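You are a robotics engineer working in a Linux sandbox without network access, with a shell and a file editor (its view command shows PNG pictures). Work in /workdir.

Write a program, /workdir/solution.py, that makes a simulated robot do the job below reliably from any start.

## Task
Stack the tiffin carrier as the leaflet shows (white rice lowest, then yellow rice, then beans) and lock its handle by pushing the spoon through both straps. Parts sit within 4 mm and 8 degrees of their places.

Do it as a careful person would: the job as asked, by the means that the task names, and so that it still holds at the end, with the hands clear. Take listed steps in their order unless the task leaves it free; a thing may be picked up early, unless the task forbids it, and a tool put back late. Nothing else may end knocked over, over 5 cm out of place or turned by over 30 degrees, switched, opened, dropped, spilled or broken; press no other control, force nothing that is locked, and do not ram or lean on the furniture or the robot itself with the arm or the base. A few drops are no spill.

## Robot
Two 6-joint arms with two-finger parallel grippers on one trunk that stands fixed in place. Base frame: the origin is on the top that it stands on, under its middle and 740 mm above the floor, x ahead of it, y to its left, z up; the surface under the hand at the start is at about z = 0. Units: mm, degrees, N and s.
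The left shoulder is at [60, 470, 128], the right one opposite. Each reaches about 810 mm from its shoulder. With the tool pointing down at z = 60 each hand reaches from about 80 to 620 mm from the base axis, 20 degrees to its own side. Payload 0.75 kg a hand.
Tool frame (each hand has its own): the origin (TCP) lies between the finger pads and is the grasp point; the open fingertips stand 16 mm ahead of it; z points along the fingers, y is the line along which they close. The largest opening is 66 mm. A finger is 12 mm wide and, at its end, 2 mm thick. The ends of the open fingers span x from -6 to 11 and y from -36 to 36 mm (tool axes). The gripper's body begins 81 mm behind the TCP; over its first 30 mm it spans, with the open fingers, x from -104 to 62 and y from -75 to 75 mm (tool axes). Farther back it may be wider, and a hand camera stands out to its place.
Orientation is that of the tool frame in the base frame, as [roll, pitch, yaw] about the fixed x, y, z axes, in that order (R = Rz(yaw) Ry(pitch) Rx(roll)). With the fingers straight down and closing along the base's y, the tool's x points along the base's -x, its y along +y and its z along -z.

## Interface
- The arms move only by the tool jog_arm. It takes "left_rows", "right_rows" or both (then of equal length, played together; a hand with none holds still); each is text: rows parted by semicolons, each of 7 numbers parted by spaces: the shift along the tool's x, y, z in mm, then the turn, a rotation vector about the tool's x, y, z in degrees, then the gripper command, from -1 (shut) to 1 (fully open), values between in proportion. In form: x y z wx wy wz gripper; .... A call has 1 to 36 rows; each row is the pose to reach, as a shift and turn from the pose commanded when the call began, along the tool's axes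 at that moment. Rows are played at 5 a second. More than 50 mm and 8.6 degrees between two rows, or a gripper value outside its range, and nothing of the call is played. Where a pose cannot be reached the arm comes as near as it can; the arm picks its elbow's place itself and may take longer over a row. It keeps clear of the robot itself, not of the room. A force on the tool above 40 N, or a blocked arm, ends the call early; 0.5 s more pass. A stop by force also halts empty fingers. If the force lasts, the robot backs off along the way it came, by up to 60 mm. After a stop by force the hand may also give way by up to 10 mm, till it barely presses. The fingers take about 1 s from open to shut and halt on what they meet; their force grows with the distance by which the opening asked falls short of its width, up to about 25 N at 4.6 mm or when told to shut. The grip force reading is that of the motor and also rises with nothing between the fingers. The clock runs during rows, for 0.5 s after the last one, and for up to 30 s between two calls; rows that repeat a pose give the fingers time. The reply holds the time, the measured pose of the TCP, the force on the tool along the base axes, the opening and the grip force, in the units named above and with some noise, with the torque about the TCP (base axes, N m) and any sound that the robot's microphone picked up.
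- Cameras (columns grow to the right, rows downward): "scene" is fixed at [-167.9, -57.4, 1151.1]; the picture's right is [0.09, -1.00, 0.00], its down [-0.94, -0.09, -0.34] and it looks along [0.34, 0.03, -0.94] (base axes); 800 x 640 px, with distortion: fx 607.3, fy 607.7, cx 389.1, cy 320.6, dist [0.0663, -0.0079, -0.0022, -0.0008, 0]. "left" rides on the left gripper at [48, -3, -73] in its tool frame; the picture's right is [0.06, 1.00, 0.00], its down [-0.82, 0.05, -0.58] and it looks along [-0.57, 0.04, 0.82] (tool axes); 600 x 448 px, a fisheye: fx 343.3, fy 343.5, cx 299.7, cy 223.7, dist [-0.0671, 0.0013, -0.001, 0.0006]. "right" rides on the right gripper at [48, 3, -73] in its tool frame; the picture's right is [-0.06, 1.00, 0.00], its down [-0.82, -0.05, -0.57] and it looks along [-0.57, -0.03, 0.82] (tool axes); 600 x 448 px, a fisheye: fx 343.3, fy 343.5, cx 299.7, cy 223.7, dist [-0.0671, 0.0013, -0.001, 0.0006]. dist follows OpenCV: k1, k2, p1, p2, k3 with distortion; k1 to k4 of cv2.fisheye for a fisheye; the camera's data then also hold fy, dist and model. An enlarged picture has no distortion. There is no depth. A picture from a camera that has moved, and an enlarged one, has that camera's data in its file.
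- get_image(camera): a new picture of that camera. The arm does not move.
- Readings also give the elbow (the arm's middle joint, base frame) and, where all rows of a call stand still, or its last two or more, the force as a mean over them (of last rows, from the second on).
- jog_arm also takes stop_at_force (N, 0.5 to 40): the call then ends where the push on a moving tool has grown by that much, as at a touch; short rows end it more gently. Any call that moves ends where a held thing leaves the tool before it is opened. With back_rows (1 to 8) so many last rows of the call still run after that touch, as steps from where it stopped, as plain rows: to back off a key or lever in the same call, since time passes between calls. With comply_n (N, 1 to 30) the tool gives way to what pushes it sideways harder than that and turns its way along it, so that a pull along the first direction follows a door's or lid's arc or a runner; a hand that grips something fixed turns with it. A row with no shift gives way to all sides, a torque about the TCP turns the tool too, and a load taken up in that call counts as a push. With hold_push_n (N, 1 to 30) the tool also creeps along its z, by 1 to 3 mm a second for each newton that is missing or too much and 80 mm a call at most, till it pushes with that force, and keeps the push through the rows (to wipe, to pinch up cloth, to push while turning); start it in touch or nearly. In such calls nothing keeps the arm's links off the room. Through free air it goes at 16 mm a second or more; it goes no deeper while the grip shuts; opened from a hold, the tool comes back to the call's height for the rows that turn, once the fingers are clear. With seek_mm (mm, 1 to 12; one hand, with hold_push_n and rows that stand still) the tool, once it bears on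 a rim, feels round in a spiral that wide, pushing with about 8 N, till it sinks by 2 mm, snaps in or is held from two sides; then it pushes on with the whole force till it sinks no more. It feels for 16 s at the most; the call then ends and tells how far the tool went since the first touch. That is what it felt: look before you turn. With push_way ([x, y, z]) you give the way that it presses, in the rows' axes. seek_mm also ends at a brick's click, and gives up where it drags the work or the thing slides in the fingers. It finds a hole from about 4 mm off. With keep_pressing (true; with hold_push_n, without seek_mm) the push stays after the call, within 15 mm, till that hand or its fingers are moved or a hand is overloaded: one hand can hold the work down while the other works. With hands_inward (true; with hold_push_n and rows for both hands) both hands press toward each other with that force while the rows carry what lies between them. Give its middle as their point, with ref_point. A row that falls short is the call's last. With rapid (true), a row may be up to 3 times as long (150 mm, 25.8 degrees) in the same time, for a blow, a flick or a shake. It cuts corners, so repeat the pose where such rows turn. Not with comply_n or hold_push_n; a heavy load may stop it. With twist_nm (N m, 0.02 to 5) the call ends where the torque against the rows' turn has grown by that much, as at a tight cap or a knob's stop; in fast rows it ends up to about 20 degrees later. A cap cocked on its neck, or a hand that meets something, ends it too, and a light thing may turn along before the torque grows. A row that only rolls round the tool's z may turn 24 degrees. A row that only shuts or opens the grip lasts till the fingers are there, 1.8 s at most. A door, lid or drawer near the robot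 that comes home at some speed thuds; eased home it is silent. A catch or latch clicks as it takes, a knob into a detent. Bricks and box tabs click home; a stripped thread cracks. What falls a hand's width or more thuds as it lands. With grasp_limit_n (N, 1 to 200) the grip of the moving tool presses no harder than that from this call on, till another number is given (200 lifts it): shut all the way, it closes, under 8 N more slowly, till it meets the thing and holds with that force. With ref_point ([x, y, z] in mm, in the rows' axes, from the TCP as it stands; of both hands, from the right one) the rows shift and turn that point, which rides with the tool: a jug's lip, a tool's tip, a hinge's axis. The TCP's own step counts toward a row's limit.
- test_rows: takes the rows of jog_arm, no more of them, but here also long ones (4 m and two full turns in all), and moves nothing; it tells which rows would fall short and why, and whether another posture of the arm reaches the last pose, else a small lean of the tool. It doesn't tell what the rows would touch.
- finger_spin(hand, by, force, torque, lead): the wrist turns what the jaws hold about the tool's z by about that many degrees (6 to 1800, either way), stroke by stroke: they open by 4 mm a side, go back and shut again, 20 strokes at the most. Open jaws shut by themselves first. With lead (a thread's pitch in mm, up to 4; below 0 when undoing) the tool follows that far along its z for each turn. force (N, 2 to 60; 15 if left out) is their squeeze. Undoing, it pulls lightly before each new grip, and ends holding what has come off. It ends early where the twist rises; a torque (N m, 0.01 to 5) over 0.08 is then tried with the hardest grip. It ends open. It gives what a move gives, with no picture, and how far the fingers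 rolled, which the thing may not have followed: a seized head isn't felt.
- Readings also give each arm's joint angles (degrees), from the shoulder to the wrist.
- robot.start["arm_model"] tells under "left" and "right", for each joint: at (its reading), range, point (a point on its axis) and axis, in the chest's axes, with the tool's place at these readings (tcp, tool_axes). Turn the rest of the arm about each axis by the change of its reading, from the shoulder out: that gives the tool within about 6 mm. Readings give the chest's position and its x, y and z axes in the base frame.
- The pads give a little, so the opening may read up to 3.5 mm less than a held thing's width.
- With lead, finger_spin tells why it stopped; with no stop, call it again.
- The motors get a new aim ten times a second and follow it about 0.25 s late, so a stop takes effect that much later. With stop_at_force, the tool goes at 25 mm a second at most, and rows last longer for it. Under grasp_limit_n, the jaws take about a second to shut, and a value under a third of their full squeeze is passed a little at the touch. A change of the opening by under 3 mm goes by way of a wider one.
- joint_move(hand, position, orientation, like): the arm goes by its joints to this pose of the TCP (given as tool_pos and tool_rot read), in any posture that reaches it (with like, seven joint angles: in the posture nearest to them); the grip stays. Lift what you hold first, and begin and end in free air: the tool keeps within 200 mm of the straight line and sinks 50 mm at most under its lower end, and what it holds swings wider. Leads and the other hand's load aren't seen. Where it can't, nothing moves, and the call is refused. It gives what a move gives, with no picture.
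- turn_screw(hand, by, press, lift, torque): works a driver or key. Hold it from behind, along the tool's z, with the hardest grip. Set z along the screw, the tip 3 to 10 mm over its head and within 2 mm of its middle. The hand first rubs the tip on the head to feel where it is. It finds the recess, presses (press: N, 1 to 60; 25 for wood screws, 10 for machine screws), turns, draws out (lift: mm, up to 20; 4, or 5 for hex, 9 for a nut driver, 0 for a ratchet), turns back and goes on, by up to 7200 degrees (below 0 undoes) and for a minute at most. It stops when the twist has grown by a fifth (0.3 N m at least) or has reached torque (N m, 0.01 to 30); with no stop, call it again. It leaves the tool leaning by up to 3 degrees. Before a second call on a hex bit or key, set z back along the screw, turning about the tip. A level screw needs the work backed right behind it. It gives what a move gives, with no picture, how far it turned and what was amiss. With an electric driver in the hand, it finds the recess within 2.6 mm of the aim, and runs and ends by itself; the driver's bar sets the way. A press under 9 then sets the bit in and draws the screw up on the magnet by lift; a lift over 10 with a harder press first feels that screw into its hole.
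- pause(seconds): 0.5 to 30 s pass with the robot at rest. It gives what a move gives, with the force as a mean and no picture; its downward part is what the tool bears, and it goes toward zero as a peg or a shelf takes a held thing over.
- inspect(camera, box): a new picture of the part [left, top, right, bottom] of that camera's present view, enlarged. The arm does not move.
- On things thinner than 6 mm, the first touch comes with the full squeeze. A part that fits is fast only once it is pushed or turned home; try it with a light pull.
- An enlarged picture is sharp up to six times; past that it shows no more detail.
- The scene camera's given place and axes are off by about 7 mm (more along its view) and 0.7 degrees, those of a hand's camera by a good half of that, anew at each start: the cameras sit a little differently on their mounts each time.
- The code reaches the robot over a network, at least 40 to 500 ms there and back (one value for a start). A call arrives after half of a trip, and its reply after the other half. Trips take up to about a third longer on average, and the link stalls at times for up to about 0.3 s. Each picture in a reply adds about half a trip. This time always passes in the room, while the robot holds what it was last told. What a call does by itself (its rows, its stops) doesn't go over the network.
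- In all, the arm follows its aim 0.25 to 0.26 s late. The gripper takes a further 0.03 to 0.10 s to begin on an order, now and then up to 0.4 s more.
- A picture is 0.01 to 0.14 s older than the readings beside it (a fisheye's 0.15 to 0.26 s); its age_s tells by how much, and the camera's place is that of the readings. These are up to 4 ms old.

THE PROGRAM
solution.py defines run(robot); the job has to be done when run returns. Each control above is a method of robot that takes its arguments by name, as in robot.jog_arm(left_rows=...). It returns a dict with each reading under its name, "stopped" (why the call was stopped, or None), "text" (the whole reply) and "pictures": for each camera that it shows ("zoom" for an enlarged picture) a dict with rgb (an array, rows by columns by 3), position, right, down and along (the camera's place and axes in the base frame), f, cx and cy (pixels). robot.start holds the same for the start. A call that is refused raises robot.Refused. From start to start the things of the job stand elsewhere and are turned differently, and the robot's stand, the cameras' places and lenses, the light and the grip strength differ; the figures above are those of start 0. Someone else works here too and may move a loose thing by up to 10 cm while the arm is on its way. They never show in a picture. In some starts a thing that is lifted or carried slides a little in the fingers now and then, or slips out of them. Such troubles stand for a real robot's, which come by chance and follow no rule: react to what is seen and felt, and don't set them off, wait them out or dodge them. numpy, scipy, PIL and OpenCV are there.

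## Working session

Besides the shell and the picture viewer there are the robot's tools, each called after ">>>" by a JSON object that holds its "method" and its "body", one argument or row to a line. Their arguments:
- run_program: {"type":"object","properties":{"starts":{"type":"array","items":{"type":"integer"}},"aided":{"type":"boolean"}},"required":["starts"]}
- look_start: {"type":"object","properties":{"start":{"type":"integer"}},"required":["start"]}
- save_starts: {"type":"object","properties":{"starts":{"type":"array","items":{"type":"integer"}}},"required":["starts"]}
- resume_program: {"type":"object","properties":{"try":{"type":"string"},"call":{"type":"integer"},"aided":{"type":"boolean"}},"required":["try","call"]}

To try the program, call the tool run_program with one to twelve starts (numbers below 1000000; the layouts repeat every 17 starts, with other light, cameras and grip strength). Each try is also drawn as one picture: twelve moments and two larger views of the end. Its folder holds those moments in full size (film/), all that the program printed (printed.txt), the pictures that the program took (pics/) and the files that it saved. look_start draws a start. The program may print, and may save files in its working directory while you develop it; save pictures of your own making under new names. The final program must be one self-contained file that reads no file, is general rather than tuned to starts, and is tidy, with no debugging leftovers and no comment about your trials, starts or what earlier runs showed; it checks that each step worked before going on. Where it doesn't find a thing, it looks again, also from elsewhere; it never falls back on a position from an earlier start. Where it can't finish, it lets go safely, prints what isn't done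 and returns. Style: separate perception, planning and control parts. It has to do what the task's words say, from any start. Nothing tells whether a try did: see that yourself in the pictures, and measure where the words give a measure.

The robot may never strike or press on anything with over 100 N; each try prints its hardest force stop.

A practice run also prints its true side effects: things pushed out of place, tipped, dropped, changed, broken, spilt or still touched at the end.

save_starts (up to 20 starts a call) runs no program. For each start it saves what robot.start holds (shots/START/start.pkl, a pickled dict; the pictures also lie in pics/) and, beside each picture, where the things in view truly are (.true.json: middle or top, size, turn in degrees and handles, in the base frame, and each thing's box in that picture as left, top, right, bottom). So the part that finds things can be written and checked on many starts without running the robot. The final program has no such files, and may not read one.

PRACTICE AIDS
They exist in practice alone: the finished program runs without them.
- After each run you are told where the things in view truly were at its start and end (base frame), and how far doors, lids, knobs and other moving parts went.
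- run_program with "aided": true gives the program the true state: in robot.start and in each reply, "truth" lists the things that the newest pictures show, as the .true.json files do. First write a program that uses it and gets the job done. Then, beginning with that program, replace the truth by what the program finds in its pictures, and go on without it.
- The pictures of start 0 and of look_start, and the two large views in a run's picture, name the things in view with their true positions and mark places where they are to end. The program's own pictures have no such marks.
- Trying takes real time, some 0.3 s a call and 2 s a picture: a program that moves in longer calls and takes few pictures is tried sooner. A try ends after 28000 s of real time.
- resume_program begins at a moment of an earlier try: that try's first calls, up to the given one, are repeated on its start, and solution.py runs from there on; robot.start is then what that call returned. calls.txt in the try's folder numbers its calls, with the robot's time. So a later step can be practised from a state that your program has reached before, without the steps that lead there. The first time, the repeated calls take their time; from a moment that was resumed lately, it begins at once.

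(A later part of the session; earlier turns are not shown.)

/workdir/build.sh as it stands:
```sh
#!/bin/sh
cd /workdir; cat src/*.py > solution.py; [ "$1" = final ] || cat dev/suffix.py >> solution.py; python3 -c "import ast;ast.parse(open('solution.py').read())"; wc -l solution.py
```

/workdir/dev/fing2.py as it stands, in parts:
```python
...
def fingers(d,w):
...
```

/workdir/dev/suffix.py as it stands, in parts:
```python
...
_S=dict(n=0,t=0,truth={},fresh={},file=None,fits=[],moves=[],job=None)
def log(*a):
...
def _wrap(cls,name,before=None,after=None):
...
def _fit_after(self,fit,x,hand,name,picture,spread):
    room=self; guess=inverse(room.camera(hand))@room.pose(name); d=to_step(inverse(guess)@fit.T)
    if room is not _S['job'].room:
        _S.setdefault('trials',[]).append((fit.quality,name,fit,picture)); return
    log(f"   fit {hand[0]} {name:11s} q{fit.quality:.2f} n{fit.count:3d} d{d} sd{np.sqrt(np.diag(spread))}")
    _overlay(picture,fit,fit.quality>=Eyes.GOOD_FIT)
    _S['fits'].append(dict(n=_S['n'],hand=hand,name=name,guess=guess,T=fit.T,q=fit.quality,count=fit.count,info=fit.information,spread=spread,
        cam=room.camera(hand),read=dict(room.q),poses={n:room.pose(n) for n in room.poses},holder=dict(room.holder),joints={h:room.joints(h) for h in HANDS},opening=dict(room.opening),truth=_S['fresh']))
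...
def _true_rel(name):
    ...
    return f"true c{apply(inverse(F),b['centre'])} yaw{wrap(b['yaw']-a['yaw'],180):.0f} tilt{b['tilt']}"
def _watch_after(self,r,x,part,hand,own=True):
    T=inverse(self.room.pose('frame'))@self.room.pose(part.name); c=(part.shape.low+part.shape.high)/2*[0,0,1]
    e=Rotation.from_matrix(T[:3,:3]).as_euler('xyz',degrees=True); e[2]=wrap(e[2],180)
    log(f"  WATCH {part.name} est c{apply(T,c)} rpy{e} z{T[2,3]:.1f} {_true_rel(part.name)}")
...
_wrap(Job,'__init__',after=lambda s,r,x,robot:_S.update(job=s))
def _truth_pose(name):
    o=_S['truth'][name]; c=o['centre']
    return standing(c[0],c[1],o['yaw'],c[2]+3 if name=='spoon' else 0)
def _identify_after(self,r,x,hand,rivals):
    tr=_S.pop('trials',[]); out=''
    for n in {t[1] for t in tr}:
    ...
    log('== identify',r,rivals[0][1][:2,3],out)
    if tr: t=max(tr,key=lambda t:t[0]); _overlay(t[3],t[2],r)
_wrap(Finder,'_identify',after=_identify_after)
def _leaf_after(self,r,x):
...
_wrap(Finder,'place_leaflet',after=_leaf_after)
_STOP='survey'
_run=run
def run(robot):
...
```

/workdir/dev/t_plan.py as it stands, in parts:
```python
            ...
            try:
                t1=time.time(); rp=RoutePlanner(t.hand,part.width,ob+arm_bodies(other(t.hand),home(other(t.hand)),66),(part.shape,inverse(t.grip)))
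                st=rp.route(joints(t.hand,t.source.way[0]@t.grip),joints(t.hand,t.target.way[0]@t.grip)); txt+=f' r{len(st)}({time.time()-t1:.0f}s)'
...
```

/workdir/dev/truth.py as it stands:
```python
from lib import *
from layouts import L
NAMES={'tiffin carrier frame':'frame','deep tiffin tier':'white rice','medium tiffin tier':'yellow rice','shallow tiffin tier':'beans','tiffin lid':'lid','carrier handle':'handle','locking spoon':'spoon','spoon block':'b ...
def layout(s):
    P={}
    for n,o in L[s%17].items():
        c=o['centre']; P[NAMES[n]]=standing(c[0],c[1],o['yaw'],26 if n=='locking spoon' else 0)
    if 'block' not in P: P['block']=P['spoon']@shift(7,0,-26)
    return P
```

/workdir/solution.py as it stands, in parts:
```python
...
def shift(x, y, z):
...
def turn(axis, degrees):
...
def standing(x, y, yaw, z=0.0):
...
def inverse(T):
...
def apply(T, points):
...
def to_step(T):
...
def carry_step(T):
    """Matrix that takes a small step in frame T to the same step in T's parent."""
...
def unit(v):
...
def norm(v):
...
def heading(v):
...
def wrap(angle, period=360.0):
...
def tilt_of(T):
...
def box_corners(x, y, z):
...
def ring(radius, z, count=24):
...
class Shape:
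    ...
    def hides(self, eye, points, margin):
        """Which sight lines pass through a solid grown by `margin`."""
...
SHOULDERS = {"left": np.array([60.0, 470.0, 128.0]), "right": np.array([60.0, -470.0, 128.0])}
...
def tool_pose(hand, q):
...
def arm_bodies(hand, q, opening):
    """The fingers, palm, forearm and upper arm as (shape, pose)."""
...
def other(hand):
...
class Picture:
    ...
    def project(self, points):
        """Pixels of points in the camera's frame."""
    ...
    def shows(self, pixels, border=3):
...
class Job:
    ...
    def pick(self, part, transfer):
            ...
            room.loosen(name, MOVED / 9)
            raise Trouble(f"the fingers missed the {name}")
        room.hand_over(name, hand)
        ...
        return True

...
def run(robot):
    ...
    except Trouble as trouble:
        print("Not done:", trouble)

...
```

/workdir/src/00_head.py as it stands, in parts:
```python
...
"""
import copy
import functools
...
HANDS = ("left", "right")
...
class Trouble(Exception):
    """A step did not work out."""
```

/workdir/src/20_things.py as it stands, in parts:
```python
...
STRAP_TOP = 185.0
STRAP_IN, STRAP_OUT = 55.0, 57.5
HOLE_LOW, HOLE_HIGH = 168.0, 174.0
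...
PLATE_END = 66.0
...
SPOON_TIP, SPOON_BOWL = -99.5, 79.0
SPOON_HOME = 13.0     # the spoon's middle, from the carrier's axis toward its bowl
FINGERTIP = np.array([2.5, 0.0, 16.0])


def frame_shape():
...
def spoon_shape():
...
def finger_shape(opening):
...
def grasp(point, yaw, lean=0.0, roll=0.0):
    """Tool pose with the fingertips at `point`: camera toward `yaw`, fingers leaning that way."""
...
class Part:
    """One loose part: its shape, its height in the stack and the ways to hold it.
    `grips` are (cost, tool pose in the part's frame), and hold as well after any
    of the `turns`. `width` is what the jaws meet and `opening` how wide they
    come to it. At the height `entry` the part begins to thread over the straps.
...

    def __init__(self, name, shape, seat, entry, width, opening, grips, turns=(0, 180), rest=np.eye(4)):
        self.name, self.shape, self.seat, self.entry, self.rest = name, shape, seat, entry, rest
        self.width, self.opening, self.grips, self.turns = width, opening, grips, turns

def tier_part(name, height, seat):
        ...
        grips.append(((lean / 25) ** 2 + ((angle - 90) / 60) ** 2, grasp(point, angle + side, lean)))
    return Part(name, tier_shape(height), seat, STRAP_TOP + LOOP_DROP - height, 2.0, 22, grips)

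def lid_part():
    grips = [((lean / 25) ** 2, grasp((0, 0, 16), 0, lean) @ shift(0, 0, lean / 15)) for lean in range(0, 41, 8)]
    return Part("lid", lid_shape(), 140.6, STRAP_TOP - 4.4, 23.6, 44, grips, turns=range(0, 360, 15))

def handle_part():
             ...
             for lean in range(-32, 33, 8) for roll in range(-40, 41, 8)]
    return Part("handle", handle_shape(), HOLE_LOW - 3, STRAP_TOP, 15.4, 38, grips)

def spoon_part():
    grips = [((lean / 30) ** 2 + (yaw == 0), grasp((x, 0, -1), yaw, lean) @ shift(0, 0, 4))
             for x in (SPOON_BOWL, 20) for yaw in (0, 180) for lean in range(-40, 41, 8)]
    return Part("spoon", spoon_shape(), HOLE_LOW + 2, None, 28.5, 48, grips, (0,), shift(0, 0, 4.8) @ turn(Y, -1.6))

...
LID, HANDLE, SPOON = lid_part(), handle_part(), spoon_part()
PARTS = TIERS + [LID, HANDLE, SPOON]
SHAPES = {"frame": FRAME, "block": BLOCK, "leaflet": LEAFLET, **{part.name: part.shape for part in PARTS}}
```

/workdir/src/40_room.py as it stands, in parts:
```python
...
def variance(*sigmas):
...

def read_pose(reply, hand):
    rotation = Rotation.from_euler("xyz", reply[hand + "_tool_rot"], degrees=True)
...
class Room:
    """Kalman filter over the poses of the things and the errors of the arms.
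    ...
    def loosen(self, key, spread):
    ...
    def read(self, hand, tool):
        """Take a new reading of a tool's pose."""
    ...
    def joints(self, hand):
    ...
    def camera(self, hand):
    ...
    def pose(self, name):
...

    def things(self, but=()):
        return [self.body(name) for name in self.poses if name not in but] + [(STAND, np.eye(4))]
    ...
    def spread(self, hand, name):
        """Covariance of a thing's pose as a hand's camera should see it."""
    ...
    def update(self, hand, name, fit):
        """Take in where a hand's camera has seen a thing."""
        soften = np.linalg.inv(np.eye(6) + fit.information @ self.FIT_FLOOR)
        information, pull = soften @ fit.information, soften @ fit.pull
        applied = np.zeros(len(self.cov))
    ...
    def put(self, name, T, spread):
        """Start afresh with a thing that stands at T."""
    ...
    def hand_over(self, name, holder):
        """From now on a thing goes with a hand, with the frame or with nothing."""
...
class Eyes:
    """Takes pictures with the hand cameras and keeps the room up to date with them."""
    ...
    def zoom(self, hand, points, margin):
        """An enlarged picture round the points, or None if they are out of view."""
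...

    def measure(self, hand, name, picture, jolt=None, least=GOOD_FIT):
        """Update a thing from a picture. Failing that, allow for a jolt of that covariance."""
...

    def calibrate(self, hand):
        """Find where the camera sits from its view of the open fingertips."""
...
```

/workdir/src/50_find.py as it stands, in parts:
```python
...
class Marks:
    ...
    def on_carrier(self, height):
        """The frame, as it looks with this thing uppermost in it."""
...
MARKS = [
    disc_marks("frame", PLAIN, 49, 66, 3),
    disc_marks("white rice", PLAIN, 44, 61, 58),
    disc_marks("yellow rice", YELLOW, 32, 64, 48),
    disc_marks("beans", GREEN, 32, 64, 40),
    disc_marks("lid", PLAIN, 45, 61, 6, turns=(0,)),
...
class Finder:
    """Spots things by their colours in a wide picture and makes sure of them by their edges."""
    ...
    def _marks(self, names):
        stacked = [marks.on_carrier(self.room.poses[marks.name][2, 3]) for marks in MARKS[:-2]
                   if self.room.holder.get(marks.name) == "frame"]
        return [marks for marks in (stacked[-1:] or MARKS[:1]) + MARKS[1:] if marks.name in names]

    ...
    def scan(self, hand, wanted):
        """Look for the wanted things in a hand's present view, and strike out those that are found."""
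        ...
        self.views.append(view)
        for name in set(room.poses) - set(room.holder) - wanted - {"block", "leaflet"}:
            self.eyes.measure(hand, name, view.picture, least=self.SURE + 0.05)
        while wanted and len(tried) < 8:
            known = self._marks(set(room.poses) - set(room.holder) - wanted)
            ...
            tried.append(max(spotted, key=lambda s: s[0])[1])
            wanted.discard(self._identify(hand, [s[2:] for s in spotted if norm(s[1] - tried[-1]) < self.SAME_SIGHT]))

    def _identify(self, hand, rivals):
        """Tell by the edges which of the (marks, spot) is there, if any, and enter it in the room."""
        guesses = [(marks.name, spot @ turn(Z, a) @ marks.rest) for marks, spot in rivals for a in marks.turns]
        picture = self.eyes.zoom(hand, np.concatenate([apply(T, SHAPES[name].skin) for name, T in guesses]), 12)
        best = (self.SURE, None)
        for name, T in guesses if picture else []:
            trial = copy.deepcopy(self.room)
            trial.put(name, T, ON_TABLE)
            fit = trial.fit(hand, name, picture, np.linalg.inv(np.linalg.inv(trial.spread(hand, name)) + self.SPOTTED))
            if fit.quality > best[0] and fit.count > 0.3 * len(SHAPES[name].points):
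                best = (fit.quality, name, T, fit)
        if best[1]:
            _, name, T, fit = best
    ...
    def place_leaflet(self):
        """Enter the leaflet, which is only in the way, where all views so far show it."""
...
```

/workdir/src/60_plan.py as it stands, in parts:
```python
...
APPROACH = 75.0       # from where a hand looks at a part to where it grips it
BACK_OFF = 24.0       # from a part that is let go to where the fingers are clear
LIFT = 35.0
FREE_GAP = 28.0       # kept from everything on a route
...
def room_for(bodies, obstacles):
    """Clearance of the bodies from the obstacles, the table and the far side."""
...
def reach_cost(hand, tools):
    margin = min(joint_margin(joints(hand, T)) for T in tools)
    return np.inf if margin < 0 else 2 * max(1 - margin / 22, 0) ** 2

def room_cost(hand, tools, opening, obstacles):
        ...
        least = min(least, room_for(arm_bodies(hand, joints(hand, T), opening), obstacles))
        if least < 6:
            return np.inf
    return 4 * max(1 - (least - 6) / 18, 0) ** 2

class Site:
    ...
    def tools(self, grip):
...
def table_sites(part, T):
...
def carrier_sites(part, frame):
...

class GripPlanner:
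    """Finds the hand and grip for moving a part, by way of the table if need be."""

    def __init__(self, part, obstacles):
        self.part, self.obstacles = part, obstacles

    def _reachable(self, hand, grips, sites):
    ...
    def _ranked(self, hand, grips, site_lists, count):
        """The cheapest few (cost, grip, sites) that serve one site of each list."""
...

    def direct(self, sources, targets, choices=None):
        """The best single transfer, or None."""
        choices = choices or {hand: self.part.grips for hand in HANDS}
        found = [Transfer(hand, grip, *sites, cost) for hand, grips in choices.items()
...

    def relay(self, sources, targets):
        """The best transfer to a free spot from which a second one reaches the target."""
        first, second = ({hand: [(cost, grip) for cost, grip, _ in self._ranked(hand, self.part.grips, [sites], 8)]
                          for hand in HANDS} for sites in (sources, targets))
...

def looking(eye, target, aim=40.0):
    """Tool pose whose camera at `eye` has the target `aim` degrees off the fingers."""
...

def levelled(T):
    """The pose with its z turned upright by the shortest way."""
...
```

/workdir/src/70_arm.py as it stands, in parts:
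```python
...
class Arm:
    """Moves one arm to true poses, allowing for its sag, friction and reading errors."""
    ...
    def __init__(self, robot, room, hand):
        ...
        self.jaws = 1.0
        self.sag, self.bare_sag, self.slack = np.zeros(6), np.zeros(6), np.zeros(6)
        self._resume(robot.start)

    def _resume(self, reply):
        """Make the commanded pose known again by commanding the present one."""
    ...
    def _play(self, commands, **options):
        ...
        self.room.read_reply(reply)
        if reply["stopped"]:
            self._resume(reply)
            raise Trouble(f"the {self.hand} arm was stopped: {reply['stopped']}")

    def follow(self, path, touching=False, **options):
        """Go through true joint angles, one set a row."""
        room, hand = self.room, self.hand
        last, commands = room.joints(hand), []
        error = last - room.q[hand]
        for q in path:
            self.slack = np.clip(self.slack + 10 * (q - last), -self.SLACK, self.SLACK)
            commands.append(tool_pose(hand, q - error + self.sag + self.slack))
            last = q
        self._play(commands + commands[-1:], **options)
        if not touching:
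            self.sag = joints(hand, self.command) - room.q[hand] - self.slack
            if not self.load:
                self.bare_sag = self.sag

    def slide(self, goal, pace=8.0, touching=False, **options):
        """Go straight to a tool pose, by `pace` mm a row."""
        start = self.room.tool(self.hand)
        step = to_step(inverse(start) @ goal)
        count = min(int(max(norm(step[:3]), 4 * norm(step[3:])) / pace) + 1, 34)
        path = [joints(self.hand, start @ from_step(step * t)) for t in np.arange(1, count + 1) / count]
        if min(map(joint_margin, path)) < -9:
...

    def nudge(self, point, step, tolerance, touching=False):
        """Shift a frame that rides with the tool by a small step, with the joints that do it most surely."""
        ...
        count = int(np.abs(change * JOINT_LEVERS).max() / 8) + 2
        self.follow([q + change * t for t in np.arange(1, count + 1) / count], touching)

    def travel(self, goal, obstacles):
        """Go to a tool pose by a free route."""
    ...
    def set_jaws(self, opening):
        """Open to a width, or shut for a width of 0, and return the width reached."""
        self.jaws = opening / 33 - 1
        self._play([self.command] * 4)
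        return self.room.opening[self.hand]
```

```bash
cd /workdir && python3 - <<'E'
p='src/40_room.py'; s=open(p).read()
s=s.replace('''        soften = np.linalg.inv(np.eye(6) + fit.information @ self.FIT_FLOOR)
''','''        soften = np.linalg.inv(np.eye(6) + fit.information @ about(shift(*fit.points.mean(0)), self.FIT_FLOOR))
''')
s=s.replace('''def read_pose(''','''def about(T, spread):
    """A covariance of steps in frame T, as one of steps in T's parent."""
    return carry_step(T) @ spread @ carry_step(T).T


def read_pose(''')
a=s.index("    def measure(self"); b=s.index("    def calibrate(")
s=s[:a]+'''    def measure(self, hand, name, picture, jolts=()):
        """Update a thing from a picture. `jolts` tells how far things may have been knocked since."""
        room = self.room
        fit = room.fit(hand, name, picture, room.spread(hand, name))
        knocked = next((key for key in (name, room.holder.get(name)) if key in jolts), None)
        if knocked and fit.quality < self.GOOD_FIT + 0.25:
            trial = copy.deepcopy(room)
            trial.loosen(knocked, jolts[knocked])
            wider = trial.fit(hand, name, picture, trial.spread(hand, name))
            if wider.quality > max(fit.quality + 0.08, self.GOOD_FIT):
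                room.loosen(knocked, jolts[knocked])
                fit = wider
        if fit.quality < self.GOOD_FIT or fit.count < 40:
            return False
        room.update(hand, name, fit)
        return True

    def look(self, hand, names, focus=None, margin=12.0, jolts=()):
        """Zoom in on the focus points, or on the first thing, and return the things that were seen."""
        picture = self.zoom(hand, self.room.skin(names[0]) if focus is None else focus, margin)
        return [name for name in names if picture and self.measure(hand, name, picture, jolts)]

'''+s[b:]
s=s.replace('''    def things(self, but=()):''','''    def skin(self, name):
        return apply(self.pose(name), SHAPES[name].skin)

    def stack(self):
        """The parts that ride in the frame, the lowest first."""
        return [part.name for part in PARTS if self.holder.get(part.name) == "frame"]

    def things(self, but=()):''')
open(p,'w').write(s)

p='src/50_find.py'; s=open(p).read()
s=s.replace('''        stacked = [marks.on_carrier(self.room.poses[marks.name][2, 3]) for marks in MARKS[:-2]
                   if self.room.holder.get(marks.name) == "frame"]
''','''        stacked = [marks.on_carrier(self.room.poses[marks.name][2, 3]) for marks in MARKS[:-2]
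                   if marks.name in self.room.stack()]
''')
s=s.replace('''        for name in set(room.poses) - set(room.holder) - wanted - {"block", "leaflet"}:
            self.eyes.measure(hand, name, view.picture, least=self.SURE + 0.05)
''','')
s=s.replace('''            wanted.discard(self._identify(hand, [s[2:] for s in spotted if norm(s[1] - tried[-1]) < self.SAME_SIGHT]))
''','''            wanted.discard(self._identify(hand, [s[2:] for s in spotted if norm(s[1] - tried[-1]) < self.SAME_SIGHT]))
        self._take_bearing(hand, set(room.poses) - set(room.holder) - wanted - {"block", "leaflet"})

    def _take_bearing(self, hand, names):
        """Look again at the known thing in plain view whose place is least sure, which trues the arm."""
        room, doubts = self.room, {}
        for name in sorted(names):
            middle = apply(inverse(room.camera(hand)), room.pose(name)[:3, 3])
            if norm(middle) < 560 and abs(unit(middle)[0]) < (0.2 if middle[1] > -0.2 * middle[2] else 0.45) \\
                    and abs(unit(middle)[1]) < 0.45:
                doubts[name] = np.trace(room.spread(hand, name)[:3, :3])
        if doubts and max(doubts.values()) > 5 ** 2:
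            self.eyes.look(hand, [max(doubts, key=doubts.get)], margin=40)
''')
open(p,'w').write(s)

p='src/20_things.py'; s=open(p).read()
s=s.replace('''    grips = [((lean / 30) ** 2 + (yaw == 0), grasp((x, 0, -1), yaw, lean) @ shift(0, 0, 4))
             for x in (SPOON_BOWL, 20) for yaw in (0, 180) for lean in range(-40, 41, 8)]
    return Part("spoon", spoon_shape(), HOLE_LOW + 2, None, 28.5, 48, grips, (0,), shift(0, 0, 4.8) @ turn(Y, -1.6))''',
'''    grips = [(((lean - yaw / 11) / 35) ** 2 + (yaw == 0), grasp((x, 0, -1), yaw, lean) @ shift(0, 0, 4))
             for x in (SPOON_BOWL, 20) for yaw in (0, 180) for lean in range(-40, 41, 8)]
    return Part("spoon", spoon_shape(), HOLE_LOW + 2, None, (5, 31), 48, grips, (0,), shift(0, 0, 4.8) @ turn(Y, -1.6))''')
s=s.replace("LOOP_DROP - height, 2.0, 22, grips)","LOOP_DROP - height, (EMPTY, 5), 22, grips)")
s=s.replace("STRAP_TOP - 4.4, 23.6, 44,","STRAP_TOP - 4.4, (18.5, 26.5), 44,")
s=s.replace("STRAP_TOP, 15.4, 38,","STRAP_TOP, (10.5, 18.5), 38,")
s=s.replace("FINGERTIP = np.array([2.5, 0.0, 16.0])\n","FINGERTIP = np.array([2.5, 0.0, 16.0])\nEMPTY = 0.7           # jaws that shut further than this hold nothing\n")
s=s.replace("`width` is what the jaws meet and","`widths` bounds what the jaws meet and").replace("entry, width, opening, grips","entry, widths, opening, grips").replace("self.width, self.opening, self.grips, self.turns = width,","self.widths, self.opening, self.grips, self.turns = widths,")
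open(p,'w').write(s)

p='src/60_plan.py'; s=open(p).read()
s=s.replace("    return np.inf if margin < 0 else 2 * max(1 - margin / 22, 0) ** 2","    return np.inf if margin < -5 else 2 * max(1 - margin / 22, 0) ** 2 + max(-margin, 0)")
s=s.replace('''        if least < 6:
            return np.inf
    return 4 * max(1 - (least - 6) / 18, 0) ** 2''','''        if least < 2:
            return np.inf
    return 4 * max(1 - (least - 6) / 18, 0) ** 2 + max(6 - least, 0)''')
s=s.replace('''    def direct(self, sources, targets, choices=None):''','''    def site(self, hand, grip, sites):
        """The site that suits a given grip best."""
        for _, _, (site,) in self._ranked(hand, [(0, grip)], [sites], 1):
            return site
        raise Trouble(f"the {hand} hand cannot put the {self.part.name} down as it holds it")

    def direct(self, sources, targets, choices=None):''')
s=s.replace('''    def __init__(self, part, obstacles):
        self.part, self.obstacles = part, obstacles
''','''    def __init__(self, part, obstacles, failed=()):
        self.part, self.obstacles = part, obstacles
        self.grips = {hand: [(cost + sum(1.5 for t in failed if t.hand == hand and alike(t.grip, grip)), grip)
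                             for cost, grip in part.grips] for hand in HANDS}
''')
s=s.replace("choices = choices or {hand: self.part.grips for hand in HANDS}","choices = choices or self.grips")
s=s.replace("self._ranked(hand, self.part.grips, [sites], 8)","self._ranked(hand, self.grips[hand], [sites], 8)")
s=s.replace('''class GripPlanner:
    """Finds the hand and grip for moving a part, by way of the table if need be."""
''','''def alike(A, B):
    return norm(to_step(inverse(A) @ B)) < 20


class GripPlanner:
    """Finds the hand and grip for moving a part, shunning transfers that have failed."""
''')
s=s.replace('''    def relay(self, sources, targets):''','''    def next_transfer(self, sources, targets):
        """The transfer to make now, and whether it ends at a target rather than on the table."""
        direct = self.direct(sources, targets)
        if direct is None or direct.cost > 4.5:
            relay = self.relay(sources, targets)
            if relay and (direct is None or relay.cost < direct.cost - 2):
                return relay, False
        if direct is None:
            raise Trouble(f"no grip takes the {self.part.name} to the carrier")
        return direct, True

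    def relay(self, sources, targets):''')
a=s.index("def looking("); b=s.index("def levelled(")
s=s[:a]+'''def looking(eye, target, aim):
    """Tool pose whose camera at `eye` has the target `aim` degrees off the fingers."""
    sight = np.asarray(target, float) - eye
    lean = 90 - np.degrees(np.arcsin(-sight[2] / norm(sight))) - aim
    return pose(grasp(eye, heading(sight), lean)[:3, :3], eye) @ shift(-48, 0, 73)


def viewpoints(hand, target, distances, elevations):
    """Reachable (cost, tool pose, way to the eye) round a target."""
    for distance, elevation, bearing, aim in itertools.product(distances, elevations, range(0, 360, 12), (16, 40)):
        way = (turn(Z, bearing) @ turn(Y, -elevation))[:3, 0]
        T = looking(target + distance * way, target, aim)
        cost = reach_cost(hand, [T])
        if cost < np.inf:
            yield cost + distance / 150, T, way


def hidden_share(camera, lens, points, bodies):
    hidden = ~lens.shows(lens.project(apply(inverse(camera), points)), 15)
    for shape, T in bodies:
        back = inverse(T)
        hidden |= shape.hides(apply(back, camera[:3, 3]), apply(back, points), 3.0)
    return hidden.mean()


def best_viewpoint(hand, mount, lens, options, points, blockers, obstacles):
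    """The cheapest of the (cost, tool pose) that sees the points and keeps clear of the obstacles."""
    best = (np.inf, None)
    for cost, T in sorted(options, key=lambda o: o[0]):
        if cost >= best[0]:
            break
        cost += 8 * hidden_share(T @ mount, lens, points, blockers + [(finger_shape(66), T)])
        if cost < best[0] and room_for(arm_bodies(hand, joints(hand, T), 66), obstacles) > FREE_GAP + 8:
            best = (cost, T)
    if best[1] is None:
        raise Trouble(f"the {hand} hand finds no place to look from")
    return best[1]


'''+s[b:]
open(p,'w').write(s)

p='src/70_arm.py'; s=open(p).read()
s=s.replace('''        self.sag, self.bare_sag, self.slack = np.zeros(6), np.zeros(6), np.zeros(6)
''','''        self.sag, self.bare_sag, self.slack = np.zeros(6), np.zeros(6), np.zeros(6)
        self.hangs_free = False
''')
s=s.replace('''        if reply["stopped"]:
            self._resume(reply)
''','''        if reply["stopped"]:
            self.hangs_free = False
            self._resume(reply)
''')
a=s.index("    def follow("); b=s.index("    def slide(")
s=s[:a]+'''    def follow(self, path, touching=False, **options):
        """Go through true joint angles, one set a row."""
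        room, hand = self.room, self.hand
        if self.hangs_free:
            self.sag = joints(hand, self.command) - room.q[hand] - self.slack
            if not self.load:
                self.bare_sag = self.sag
        last, commands = room.joints(hand), []
        error = last - room.q[hand]
        for q in path:
            self.slack = np.clip(self.slack + 10 * (q - last), -self.SLACK, self.SLACK)
            commands.append(tool_pose(hand, q - error + self.sag + self.slack))
            last = q
        self.hangs_free = not touching
        self._play(commands + commands[-1:], **options)

    def unload(self):
        """From now on, do not make up for the weight of what is held."""
        self.sag, self.hangs_free = self.bare_sag, False

'''+s[b:]
s=s.replace("def nudge(self, point, step, tolerance, touching=False):","def nudge(self, point, step, tolerance):").replace("np.arange(1, count + 1) / count], touching)","np.arange(1, count + 1) / count])")
s=s.replace('''        self.jaws = opening / 33 - 1
        self._play(''','''        self.jaws, self.hangs_free = opening / 33 - 1, False
        self._play(''')
open(p,'w').write(s)
E
cat > src/75_bench.py <<'E'
# ----------------------------------------------------------------------------
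# Control: getting about and looking round
# ----------------------------------------------------------------------------

SURVEY_ROUNDS = [(230, 290, -15, (0, 25, 50, 75, 100)), (300, 300, 0, (-15, 12, 37, 62, 87)),
                 (170, 280, -25, (110, 85, 60, 35, 10, -15))]


def hovering(hand, bearing, radius=230.0, height=290.0, lean=0.0):
    """Tool pose at a bearing from the shoulder, counted toward the other arm."""
    yaw = bearing if hand == "right" else -bearing
    return grasp(SHOULDERS[hand] * [1, 1, 0] + apply(turn(Z, yaw), (radius, 0, height)), yaw, lean)


class Bench:
    """The two arms and their eyes."""

    def __init__(self, robot):
        self.room = Room(robot.start)
        self.eyes = Eyes(robot, self.room)
        self.finder = Finder(self.room, self.eyes)
        self.arms = {hand: Arm(robot, self.room, hand) for hand in HANDS}

    def free_hands(self):
        return [hand for hand in HANDS if not self.arms[hand].load]

    def go(self, hand, T, opening=66):
        arm = self.arms[hand]
        if not arm.load:
            arm.jaws = opening / 33 - 1
        arm.travel(T, self.room.things(but=[arm.load]) + self.room.arm(other(hand)))

    def park(self, hand):
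        home = hovering(hand, 0)
        if hand in self.free_hands() and norm(self.room.tool(hand)[:3, 3] - home[:3, 3]) > 40:
            self.go(hand, home)

    def look_from(self, hand, options, points, blockers=(), obstacles=()):
        """Bring a hand to the best of some (cost, tool pose) for seeing the points."""
        room = self.room
        obstacles = [*obstacles, *room.things(), *room.arm(other(hand))]
        blockers = [*blockers, *room.arm(other(hand))]
        self.go(hand, best_viewpoint(hand, room.mount[hand], self.eyes.lens[hand], options, points, blockers, obstacles))

    def survey(self, wanted):
        """Look over the whole table, from one round of places after another, till all are found."""
        for radius, height, lean, bearings in SURVEY_ROUNDS:
            for hand in self.free_hands():
                for bearing in bearings:
                    if not wanted:
                        return
                    with contextlib.suppress(Trouble):
                        self.park(other(hand))
                        self.go(hand, hovering(hand, bearing, radius, height, lean))
                        self.finder.scan(hand, wanted)
        if wanted:
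            raise Trouble("not found: " + ", ".join(sorted(wanted)))

    def search(self, name):
        """Find a thing afresh: first round where it was, then everywhere."""
        wanted, place = {name}, self.room.pose(name)[:3, 3] * [1, 1, 0]
        for hand in sorted(self.free_hands(), key=lambda hand: norm(self.room.tool(hand)[:3, 3] - place)):
            if wanted:
                with contextlib.suppress(Trouble):
                    self.park(other(hand))
                    options = [(cost - 3 * way[2], T) for cost, T, way in viewpoints(hand, place, (400, 470), (45, 60, 75, 85))
                               if T[2, 3] > STRAP_TOP + 70]
                    self.look_from(hand, options, place + np.r_[ring(150, 0), ring(70, 50)])
                    self.finder.scan(hand, wanted)
        self.survey(wanted)


E
cat > src/80_job.py <<'E'
# ----------------------------------------------------------------------------
# Control: handling one part
# ----------------------------------------------------------------------------

MOVED = variance(12, 12, 0, 0, 0, 8)              # a thing shoved along the table
PUSHED = variance(4, 4, 0.5, 0.8, 0.8, 2.5)       # the carrier, when a part has caught on it
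SETTLED = variance(1, 1, 1.5, 1.5, 1.5, 1.5)      # a part, when the fingers let go
SLID = variance(1, 0.3, 1, 0.5, 2, 0.5)           # a part between the pads, in the tool's axes
STRAP_TIPS = box_corners((-STRAP_OUT, STRAP_OUT), (-9, 9), (HOLE_LOW - 5, STRAP_TOP))


class Handling:
    """One hand's dealings with one part, while the other hand watches."""

    def __init__(self, bench, part, hand):
        self.bench, self.room, self.eyes, self.arm = bench, bench.room, bench.eyes, bench.arms[hand]
        self.part, self.name, self.hand, self.watcher = part, part.name, hand, other(hand)
        self.origin = self.room.pose(part.name)
        self.home = None

    # Taking it

    def pick(self, transfer):
        grip = inverse(self.origin) @ transfer.source.pose @ transfer.grip
        self.bench.park(self.watcher)
        self.bench.go(self.hand, self.origin @ grip @ shift(0, 0, -APPROACH), self.part.opening)
        self.sight(APPROACH)
        self.arm.slide(self.room.pose(self.name) @ grip @ shift(0, 0, -28))
        self.sight(28)
        self.close_on(grip)
        self.arm.slide(shift(0, 0, LIFT + 8) @ self.room.tool(self.hand), pace=5)
        self.check_hold()

    def sight(self, back):
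        """See the part ahead of the open fingers, or draw back."""
        before = self.room.pose(self.name)
        seen = self.eyes.look(self.hand, [self.name], margin=20, jolts={self.name: MOVED})
        drift = to_step(inverse(before) @ self.room.pose(self.name))
        if not seen or norm(drift[:3]) > 30 or (abs(drift[5]) > 12 and self.part is not LID):
            self.arm.slide(self.room.tool(self.hand) @ shift(0, 0, back - APPROACH))
            raise Trouble(f"the {self.name} is not where it was")

    def close_on(self, grip):
        room, arm, name, hand = self.room, self.arm, self.name, self.hand
        tolerance = np.array([3.0, 2.0, 1.8, 2.0, 3.0, 3.0])
        arm.slide(room.pose(name) @ grip)
        for _ in range(3):
            self.sight(0)
            step = to_step(inverse(room.tool(hand)) @ room.pose(name) @ grip)
            if (np.abs(step) < tolerance).all():
                break
            arm.nudge(room.tool(hand), step, tolerance)
        if not self.part.widths[0] < arm.set_jaws(0) < self.part.widths[1]:
            arm.set_jaws(self.part.opening)
            arm.slide(room.tool(hand) @ shift(0, 0, -APPROACH))
            raise Trouble(f"the fingers missed the {name}")
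        room.hand_over(name, hand)
        room.loosen(name, SETTLED)
        room.loosen((hand, "play"), Room.PLAY / 2)

    # Holding it

    def grip(self):
        return inverse(self.room.poses[self.name])

    def slid(self, size):
        return about(self.grip() @ shift(0, 0, 8), SLID * size ** 2)

    def holds(self):
        return self.arm.load == self.name and self.room.opening[self.hand] > EMPTY

    def check_hold(self):
        """See how the part lies in the fingers."""
        self.room.loosen(self.name, self.slid(0.2))
        if not (self.holds() and self.eyes.look(self.hand, [self.name], jolts={self.name: self.slid(3)})):
            raise Trouble(f"the {self.name} is not held as it should be")

    def best_site(self, sites):
        return GripPlanner(self.part, obstacles_for(self.room, self.part)).site(self.hand, self.grip(), sites)

    def release(self, back):
        self.room.hand_over(self.name, None)
        self.arm.set_jaws(self.part.opening)
        self.arm.unload()
        self.room.loosen(self.name, SETTLED)
        self.room.loosen((self.hand, "play"), Room.PLAY / 2)
        self.arm.slide(self.room.tool(self.hand) @ shift(0, 0, -back), pace=5)

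    def set_down(self, spot):
        """Stand the held part on the table."""
        spot = self.best_site(table_sites(self.part, spot)).pose
        self.bench.go(self.hand, shift(0, 0, LIFT) @ spot @ self.grip())
        self.check_hold()
        self.arm.slide(shift(0, 0, 10) @ spot @ self.grip(), pace=5)
        self.arm.unload()
        self.arm.slide(shift(0, 0, -4) @ spot @ self.grip(), pace=2.5, touching=True)
        self.release(APPROACH)
        T = self.room.pose(self.name)
        self.room.put(self.name, shift(*(T - spot)[:2, 3], 0) @ spot, variance(4, 4, 0.5, 1, 0.5, 3))
        self.sight(APPROACH)

    # Steering it by sight, in the frame's axes

    def in_carrier(self):
        return inverse(self.room.pose("frame")) @ self.room.pose(self.name)

    def miss(self, goal, point=np.eye(4)):
        """The step that would bring a point of the part to where it is with the part at its goal."""
        return to_step(inverse(self.in_carrier() @ point) @ goal @ point)

    def move(self, goal, **options):
        self.arm.slide(self.room.pose("frame") @ goal @ self.grip(), **options)

    def focus(self):
        return np.r_[self.room.skin(self.name), apply(self.room.pose("frame"), STRAP_TIPS)]

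    def watch(self, own=True):
        """Look at the held part and the straps, with one or both cameras."""
        room, name = self.room, self.name
        if not self.holds():
            raise Trouble(f"the {name} has left the hand")
        room.loosen(name, self.slid(0.2))
        room.loosen("frame", PUSHED / 20 ** 2)
        names, jolts = [*room.stack()[-1:], "frame", name], {name: self.slid(3), "frame": PUSHED}
        seen = self.eyes.look(self.watcher, names, self.focus(), jolts=jolts)
        if own or name not in seen or "frame" not in seen:
            seen += self.eyes.look(self.hand, names[::-1], self.focus(), jolts=jolts)
        if name not in seen or not set(names[:-1]) & set(seen):
            raise Trouble(f"the {name} and the frame are not both to be seen")

    def steer(self, goal, tolerance, point=np.eye(4), tries=6, own=False):
        """Nudge the part till it is seen at the goal."""
        tolerance = np.array(tolerance, float)
        for attempt in range(tries + 1):
            self.watch(own or attempt == 0)
            step = self.miss(goal, point)
            if (np.abs(step) < tolerance * (1 + attempt / 10)).all():
                return True
            if attempt < tries:
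                self.arm.nudge(self.room.pose(self.name) @ point, step, tolerance)
        return False

    # Bringing it to the carrier

    def post_watcher(self, site):
        """Bring the free hand to where its camera sees the part go in, from beside the straps."""
        frame = self.room.pose("frame")
        sweep = [arm_bodies(self.hand, joints(self.hand, T), self.part.opening) for T in site.tools(self.grip())]
        if self.part is SPOON:
            points = np.concatenate([apply(T, box_corners((SPOON_TIP, -50), (0,), (0,))) for T in site.way])
            height = 0.35
        else:
            points = apply(frame, np.r_[ring(52, STRAP_TOP + 10, 8), ring(52, self.part.seat + 30, 8)])
            height = 0.5
        points = np.r_[points, apply(frame, STRAP_TIPS)]
        options = [(cost + 2.5 * (way @ frame[:3, 0]) ** 2 + 2 * abs(way[2] - height), T) for cost, T, way
                   in viewpoints(self.watcher, apply(frame, (0, 0, 165)), (250, 310, 380, 460), (20, 30, 42, 55))]
        self.bench.look_from(self.watcher, options, points, sweep[0] + sweep[-2],
                             sum(sweep, []) + [(self.part.shape, T) for T in site.way])

    def frame_stands(self):
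        """Whether the watcher sees the frame about where it was."""
        room = self.room
        before = room.pose("frame")
        seen = self.eyes.look(self.watcher, ["frame", *room.stack()[-1:]], margin=25, jolts={"frame": MOVED})
        return "frame" in seen and norm(to_step(inverse(before) @ room.pose("frame"))) < 25

    def line_up(self):
        """Bring the part before the carrier, and the watcher beside it."""
        for _ in range(4):
            site = self.best_site(carrier_sites(self.part, self.room.pose("frame")))
            self.home, entry = (inverse(self.room.pose("frame")) @ T for T in (site.pose, site.way[0]))
            self.post_watcher(site)
            if self.frame_stands():
                self.check_hold()
                self.bench.go(self.hand, self.room.pose("frame") @ entry @ self.grip())
                if self.frame_stands():
                    return
            self.bench.search("frame")
        raise Trouble("the frame does not stay in its place")

    def insert(self):
        self.line_up()
        self.enter()
        for _ in range(3):
            self.seat()
            grip = self.grip()
            self.release(BACK_OFF)
            if self.in_place():
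                return self.rise()
            self.close_on(grip)
        raise Trouble(f"the {self.name} does not come to its place")

    def in_place(self):
        """Look at the part that was let go in the carrier. If it sits well, it goes with the frame."""
        room, name = self.room, self.name
        seen = sum((self.eyes.look(hand, ["frame", *room.stack()[-1:], name], self.focus(),
                                   jolts={name: SETTLED * 4, "frame": PUSHED}) for hand in (self.watcher, self.hand)), [])
        if name not in seen:
            raise Trouble(f"the {name} is not to be seen in the carrier")
        if self.sits():
            room.hand_over(name, "frame")
        return name in room.stack()

    def rise(self):
        tool = self.room.tool(self.hand)
        self.arm.slide(shift(0, 0, max(STRAP_TOP + 25 - tool[2, 3], 15)) @ tool, pace=10)

    # After trouble

    def recover(self):
        """Get the hand clear and the part standing where it is known to be."""
        room, name = self.room, self.name
        if self.holds():
            self.withdraw()
            return self.set_down(self.origin)
        if self.arm.load:
            self.release(BACK_OFF)
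        self.rise()
        T = room.pose(name)
        if self.home is not None and norm(self.in_carrier()[:2, 3]) < 40:
            room.put(name, room.pose("frame") @ self.home, SETTLED)
            with contextlib.suppress(Trouble):
                if self.in_place():
                    return
        room.put(name, standing(*T[:2, 3], heading(T[:3, 0])), MOVED)
        self.bench.search(name)


class Threading(Handling):
    """A tier, the lid or the handle goes down between and over the straps."""

    def at(self, z):
        return shift(0, 0, z - self.part.seat) @ self.home

    def tolerance(self, across, along, height, tilt, yaw):
        """For the lid any turn will do, and its axes are not those of the straps."""
        return (across, across, height, tilt, tilt, 90) if self.part is LID else (across, along, height, 1.3 * tilt, tilt, yaw)

    def enter(self):
        entry, seat = self.part.entry, self.part.seat
        self.steer(self.at(STRAP_TOP + 9), self.tolerance(1.5, 3, 3.5, 1.5, 2.7))
        for _ in range(6):
            self.move(self.at(entry + 5), pace=4)
            self.steer(self.at(entry + 5), self.tolerance(0.9, 1.8, 2.5, 1.5, 1.8), shift(0, 0, STRAP_TOP - entry))
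            self.move(self.at(entry - 13), pace=3, touching=True)
            self.watch()
            if apply(self.in_carrier(), ring(56, 0))[:, 2].max() < entry - 4:
                break
        else:
            raise Trouble(f"the {self.name} does not go over the straps")
        for z in np.linspace(entry - 13, seat + 8, int((entry - seat + 20) / 42) + 1)[1:-1]:
            self.move(self.at(z), pace=5)
            self.steer(self.at(z), self.tolerance(1.5, 1.5, 5, 2, 2.7), tries=2)

    def seat(self):
        seat = self.part.seat
        for _ in range(3):
            self.move(self.at(seat + 8), pace=5)
            self.steer(self.at(seat + 8), self.tolerance(1.2, 1.2, 4, 2, 2.7), tries=3)
            self.arm.unload()
            self.move(self.at(seat - 3), pace=2.5, touching=True)
            self.watch()
            if self.in_carrier()[2, 3] < seat + 2.5:
                return

    def sits(self):
        T = self.in_carrier()
        return norm(T[:2, 3]) < 3.5 and abs(T[2, 3] - self.part.seat) < 1.8 and tilt_of(T) < 2

    def withdraw(self):
        T = self.in_carrier()
        if norm(T[:2, 3]) < 40 and T[2, 3] < STRAP_TOP + 10:
            self.move(shift(0, 0, STRAP_TOP + 18 - T[2, 3]) @ T, pace=5)


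class Locking(Handling):
    """The spoon goes through the holes of both straps."""

    TIP = shift(SPOON_TIP, 0, 0)
    STRIDE = 28.0

    def at(self, x):
        """The spoon's pose with its tip that far before the carrier's axis."""
        return self.home @ shift(x - SPOON_TIP - SPOON_HOME, 0, 1)

    def tip(self):
        """The tip, from the middle of the line through both holes."""
        return self.miss(self.at(0), self.TIP)[:3] * -1

    def focus(self):
        skin = self.room.skin(self.name)
        return np.r_[skin[SPOON.shape.skin[:, 0] < 0], apply(self.room.pose("frame"), STRAP_TIPS)]

    def push(self, x, pace=3):
        """Move the tip on to x, and tell whether it got there with the carrier standing still."""
        top = apply(self.room.pose("frame"), (0, 0, HOLE_LOW))
        self.move(self.at(x), pace=pace)
        self.watch()
        return self.tip()[0] < x + 5 and norm(apply(self.room.pose("frame"), (0, 0, HOLE_LOW)) - top) < 3.5

    def pierce(self, face, run_up):
        """Bring the tip through the strap whose near side is at x = face."""
        for _ in range(5):
            self.move(self.at(face + run_up), pace=4)
            self.steer(self.at(face + run_up), (3, 1.5, 1.0, 5, 0.8, 1.0), self.TIP, own=True)
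            self.move(self.at(face + 3.5), pace=3)
            if self.steer(self.at(face + 3.5), (2.5, 1.5, 0.9, 6, 0.9, 1.2), self.TIP, tries=4, own=True) \
                    and self.push(face - 10) and (np.abs(self.tip()[1:]) < (5, 4)).all():
                return
        raise Trouble("the spoon does not go through the strap")

    def advance(self, x):
        """Slide the spoon on through the holes that it is in, a stride at a time."""
        for _ in range(10):
            goal = max(self.tip()[0] - self.STRIDE, x)
            if not self.push(goal, pace=4):
                self.steer(self.at(self.tip()[0] + 8), (4, 1.5, 1.0, 6, 0.9, 1.2), self.TIP, tries=3, own=True)
            elif goal == x:
                return
        raise Trouble("the spoon sticks")

    def enter(self):
        self.watch()
        self.pierce(STRAP_OUT, 15)
        self.advance(-STRAP_IN + 14)
        self.pierce(-STRAP_IN, 14)

    def seat(self):
        self.advance(SPOON_TIP + SPOON_HOME)
        self.steer(self.home, (1.2, 3, 3, 8, 3, 3))

    def sits(self):
        return (np.abs(self.miss(self.home)) < (3, 3.5, 3.5, 15, 4, 4)).all()

    def withdraw(self):
        if self.home is not None and self.tip()[0] < PLATE_END + 10 and norm(self.tip()[1:]) < 15:
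            self.move(self.in_carrier() @ shift(PLATE_END + 16 - self.tip()[0], 0, 0), pace=5)


# ----------------------------------------------------------------------------
# Control: the job
# ----------------------------------------------------------------------------

def obstacles_for(room, part):
    return room.things(but=[part.name] + ["block"] * (part is SPOON))


def add_part(bench, part):
    """Bring one part from the table into the carrier, by way of another spot if need be."""
    room, handling, failed = bench.room, None, []
    for _ in range(10):
        try:
            if handling:
                handling.recover()
            handling = None
            if part.name not in room.stack():
                transfer, last = GripPlanner(part, obstacles_for(room, part), failed).next_transfer(
                    table_sites(part, room.pose(part.name)), carrier_sites(part, room.pose("frame")))
                failed.append(transfer)
                handling = (Locking if part is SPOON else Threading)(bench, part, transfer.hand)
                handling.pick(transfer)
                handling.insert() if last else handling.set_down(transfer.target.pose)
                handling = None
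                failed.pop()
        except Trouble as trouble:
            print(f"Trouble with the {part.name}: {trouble}")
        if part.name in room.stack():
            return
    raise Trouble(f"the {part.name} could not be brought into the carrier")


def run(robot):
    bench = Bench(robot)
    try:
        for hand in HANDS:
            bench.eyes.calibrate(hand)
        bench.survey({"frame", *(part.name for part in PARTS)})
        bench.finder.place_leaflet()
        for part in PARTS:
            add_part(bench, part)
        for hand in HANDS:
            bench.park(hand)
        print("The carrier is stacked and locked.")
    except Trouble as trouble:
        print("Not done:", trouble)
E
sed -i 's/^import copy$/import contextlib\nimport copy/' src/00_head.py
python3 - <<'E'
p='/workdir/dev/suffix.py'; s=open(p).read()
a=s.index("def _watch_after"); b=s.index("def _truth_pose")
s=s[:a]+'''def _watch_after(self,r,x,own=True):
    part=self.part; T=self.in_carrier(); c=(part.shape.low+part.shape.high)/2*[0,0,1]
    e=Rotation.from_matrix(T[:3,:3]).as_euler('xyz',degrees=True); e[2]=wrap(e[2],180)
    F=self.room.pose('frame'); f=_S['truth'].get('frame')
    log(f"  WATCH {part.name} est c{apply(T,c)} rpy{e} z{T[2,3]:.1f} "+(f"tip{self.tip()} " if part is SPOON else '')+f"{_true_rel(part.name)} F{F[:2,3]}"+(f"{f['centre'][:2]}t{f['tilt']}" if f else ''))
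_wrap(Handling,'watch',after=_watch_after)
_wrap(Handling,'in_place',after=lambda s,r,x:(_watch_after(s,r,x),log('== in_place',s.name,r)))
for _c,_ns in ((Handling,('pick','insert','set_down','release','post_watcher','steer','recover','close_on','line_up')),(Bench,('park','search')),(Threading,('seat','withdraw')),(Locking,('pierce','advance','seat','withdraw'))):
    for _n in _ns: _wrap(_c,_n,before=lambda s,*a,_n=_n,**k:log('==',_n,getattr(s,'name',''),*[v for v in a if isinstance(v,(str,float))]))
_wrap(GripPlanner,'next_transfer',after=lambda s,r,x,*a:log('== plan',s.part.name,r[0].hand,f'cost {r[0].cost:.1f} tilt {180-tilt_of(r[0].grip):.0f} at',apply(r[0].grip,FINGERTIP),'last',r[1],r[0].target.pose[:3,3]))
_wrap(Bench,'__init__',after=lambda s,r,x,robot:_S.update(job=s))
_wrap(Trouble,'__init__',after=lambda s,r,x,*a:log('== TROUBLE',*a))
'''+s[b:]
s=s.replace("_STOP='survey'\n","_STOP=None\n")
s=s.replace("        _S.setdefault('trials',[]).append((fit.quality,name,fit,picture)); return","        _S.setdefault('trials',[]).append((fit.quality,name,fit,picture))\n        if not _S.get('ident'): log(f'   wide {hand[0]} {name:11s} q{fit.quality:.2f} n{fit.count:3d} d{d}'); _S['trials']=[]\n        return")
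s=s.replace("_wrap(Finder,'_identify',after=_identify_after)","_wrap(Finder,'_identify',before=lambda *a:_S.update(ident=True),after=_identify_after)").replace("    tr=_S.pop('trials',[]); out=''","    tr=_S.pop('trials',[]); out=''; _S['ident']=False")
open(p,'w').write(s)
p='/workdir/dev/t_plan.py'; s=open(p).read()
s=s.replace("part.width,","part.widths[0],"); open(p,'w').write(s)
E
./build.sh; cd dev; python3 -m pyflakes ../solution.py 2>&1 | head; timeout 500 python3 t_plan.py 13 16 0
```

```text
2055 solution.py
python3.13: No module named pyflakes
13 54s whi:l c5.9 tilt40 m18/7 RELAY r c4.0 tilt0 m49/38[370. -50.] then l c5.8 tilt40 m29/7 NOROUTE | yel:l c11.0 tilt32 m39/-2 RELAY l c3.8 tilt0 m34/36[520. 350.] then l c5.6 tilt40 m27/10 r4(0s) | bea:l c4.3 tilt40 m12/18 r3(0s) | lid:r c13.0 tilt40 m22/-4 RELAY r c5.2 tilt0 m40/25[320.   0.] then l c6.4 tilt32 m33/10 r3(0s) | han:l c3.9 tilt33 m8/9 r3(0s) | spo:- RELAY r c0.5 tilt0 m18/35[ 370. -100.] then l c0.3 tilt16 m26/42 r5(1s)
16 31s whi:r c5.7 tilt40 m44/10 RELAY r c3.0 tilt0 m46/32[ 120. -200.] then l c4.8 tilt40 m20/27 r4(1s) | yel:l c3.5 tilt24 m43/12 r3(0s) | bea:l c2.0 tilt16 m15/8 r5(9s) | lid:r c4.1 tilt24 m25/23 r3(0s) | han:l c1.7 tilt29 m28/16 r3(0s) | spo:r c0.3 tilt16 m27/53 r2(0s)
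0 14s whi:r c0.3 tilt0 m36/21 r4(0s) | yel:r c4.0 tilt32 m14/45 r3(0s) | bea:r c0.0 tilt0 m31/24 r4(1s) | lid:r c1.9 tilt0 m30/22 r3(1s) | han:l c0.9 tilt24 m33/21 r3(1s) | spo:r c1.5 tilt0 m11/35 r3(0s)
```

```bash
cd /workdir/dev && cat t_why.py t_route.py | head -40
```

```text
from truth import *
for s in (0,1,6,14,15,2,4):
    P=layout(s); part=SPOON
    ob={n:(SHAPES[n],T) for n,T in P.items() if n not in('spoon','block')}; ob['stand']=(STAND,np.eye(4))
    print('layout',s)
    site=table_sites(part,P['spoon'])[0]
    for c,g in part.grips:
        qs=[joints('right',T) for T in site.tools(g)]
        m=min(map(joint_margin,qs))
        cl=min((clearance(arm_bodies('right',q,48),[o]),n) for q in qs for n,o in ob.items())
        if s in (0,1,6) or (m>0): print(f'  c{c:.1f}',qs[0].round(),qs[-1].round(),f'm{m:.0f}',f'{cl[0]:.0f}',cl[1])
from truth import *
def home(h): return joints(h,grasp(SHOULDERS[h]*[1,1,0]+[220,0,300],0))
for s in (4,8,10):
    P=layout(s); part=TIERS[0]
    obd={n:(SHAPES[n],T) for n,T in P.items() if n!=part.name}; obd['stand']=(STAND,np.eye(4)); ob=list(obd.values())
    t=GripPlanner(part,ob).direct(table_sites(part,P[part.name]),carrier_sites(part,P['frame']))
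    rp=RoutePlanner(t.hand,part.width,ob+arm_bodies(other(t.hand),home(other(t.hand)),66),(part.shape,inverse(t.grip)))
    a,b=joints(t.hand,t.source.way[0]@t.grip),joints(t.hand,t.target.way[0]@t.grip)
    print(s,a,b,rp._room(a),rp._room(b))
    for height, radius in itertools.product((220, 290, 350), (700, 420, 330)):
        st=rp._detour(a, height, radius) + rp._detour(b, height, radius)[::-1]
        print(height,radius,len(st),rp._shortfall(st,100),[round(rp._shortfall([x,y],100)) if rp._shortfall([x,y],100)<1e9 else 'inf' for x,y in zip(st,st[1:])])
```

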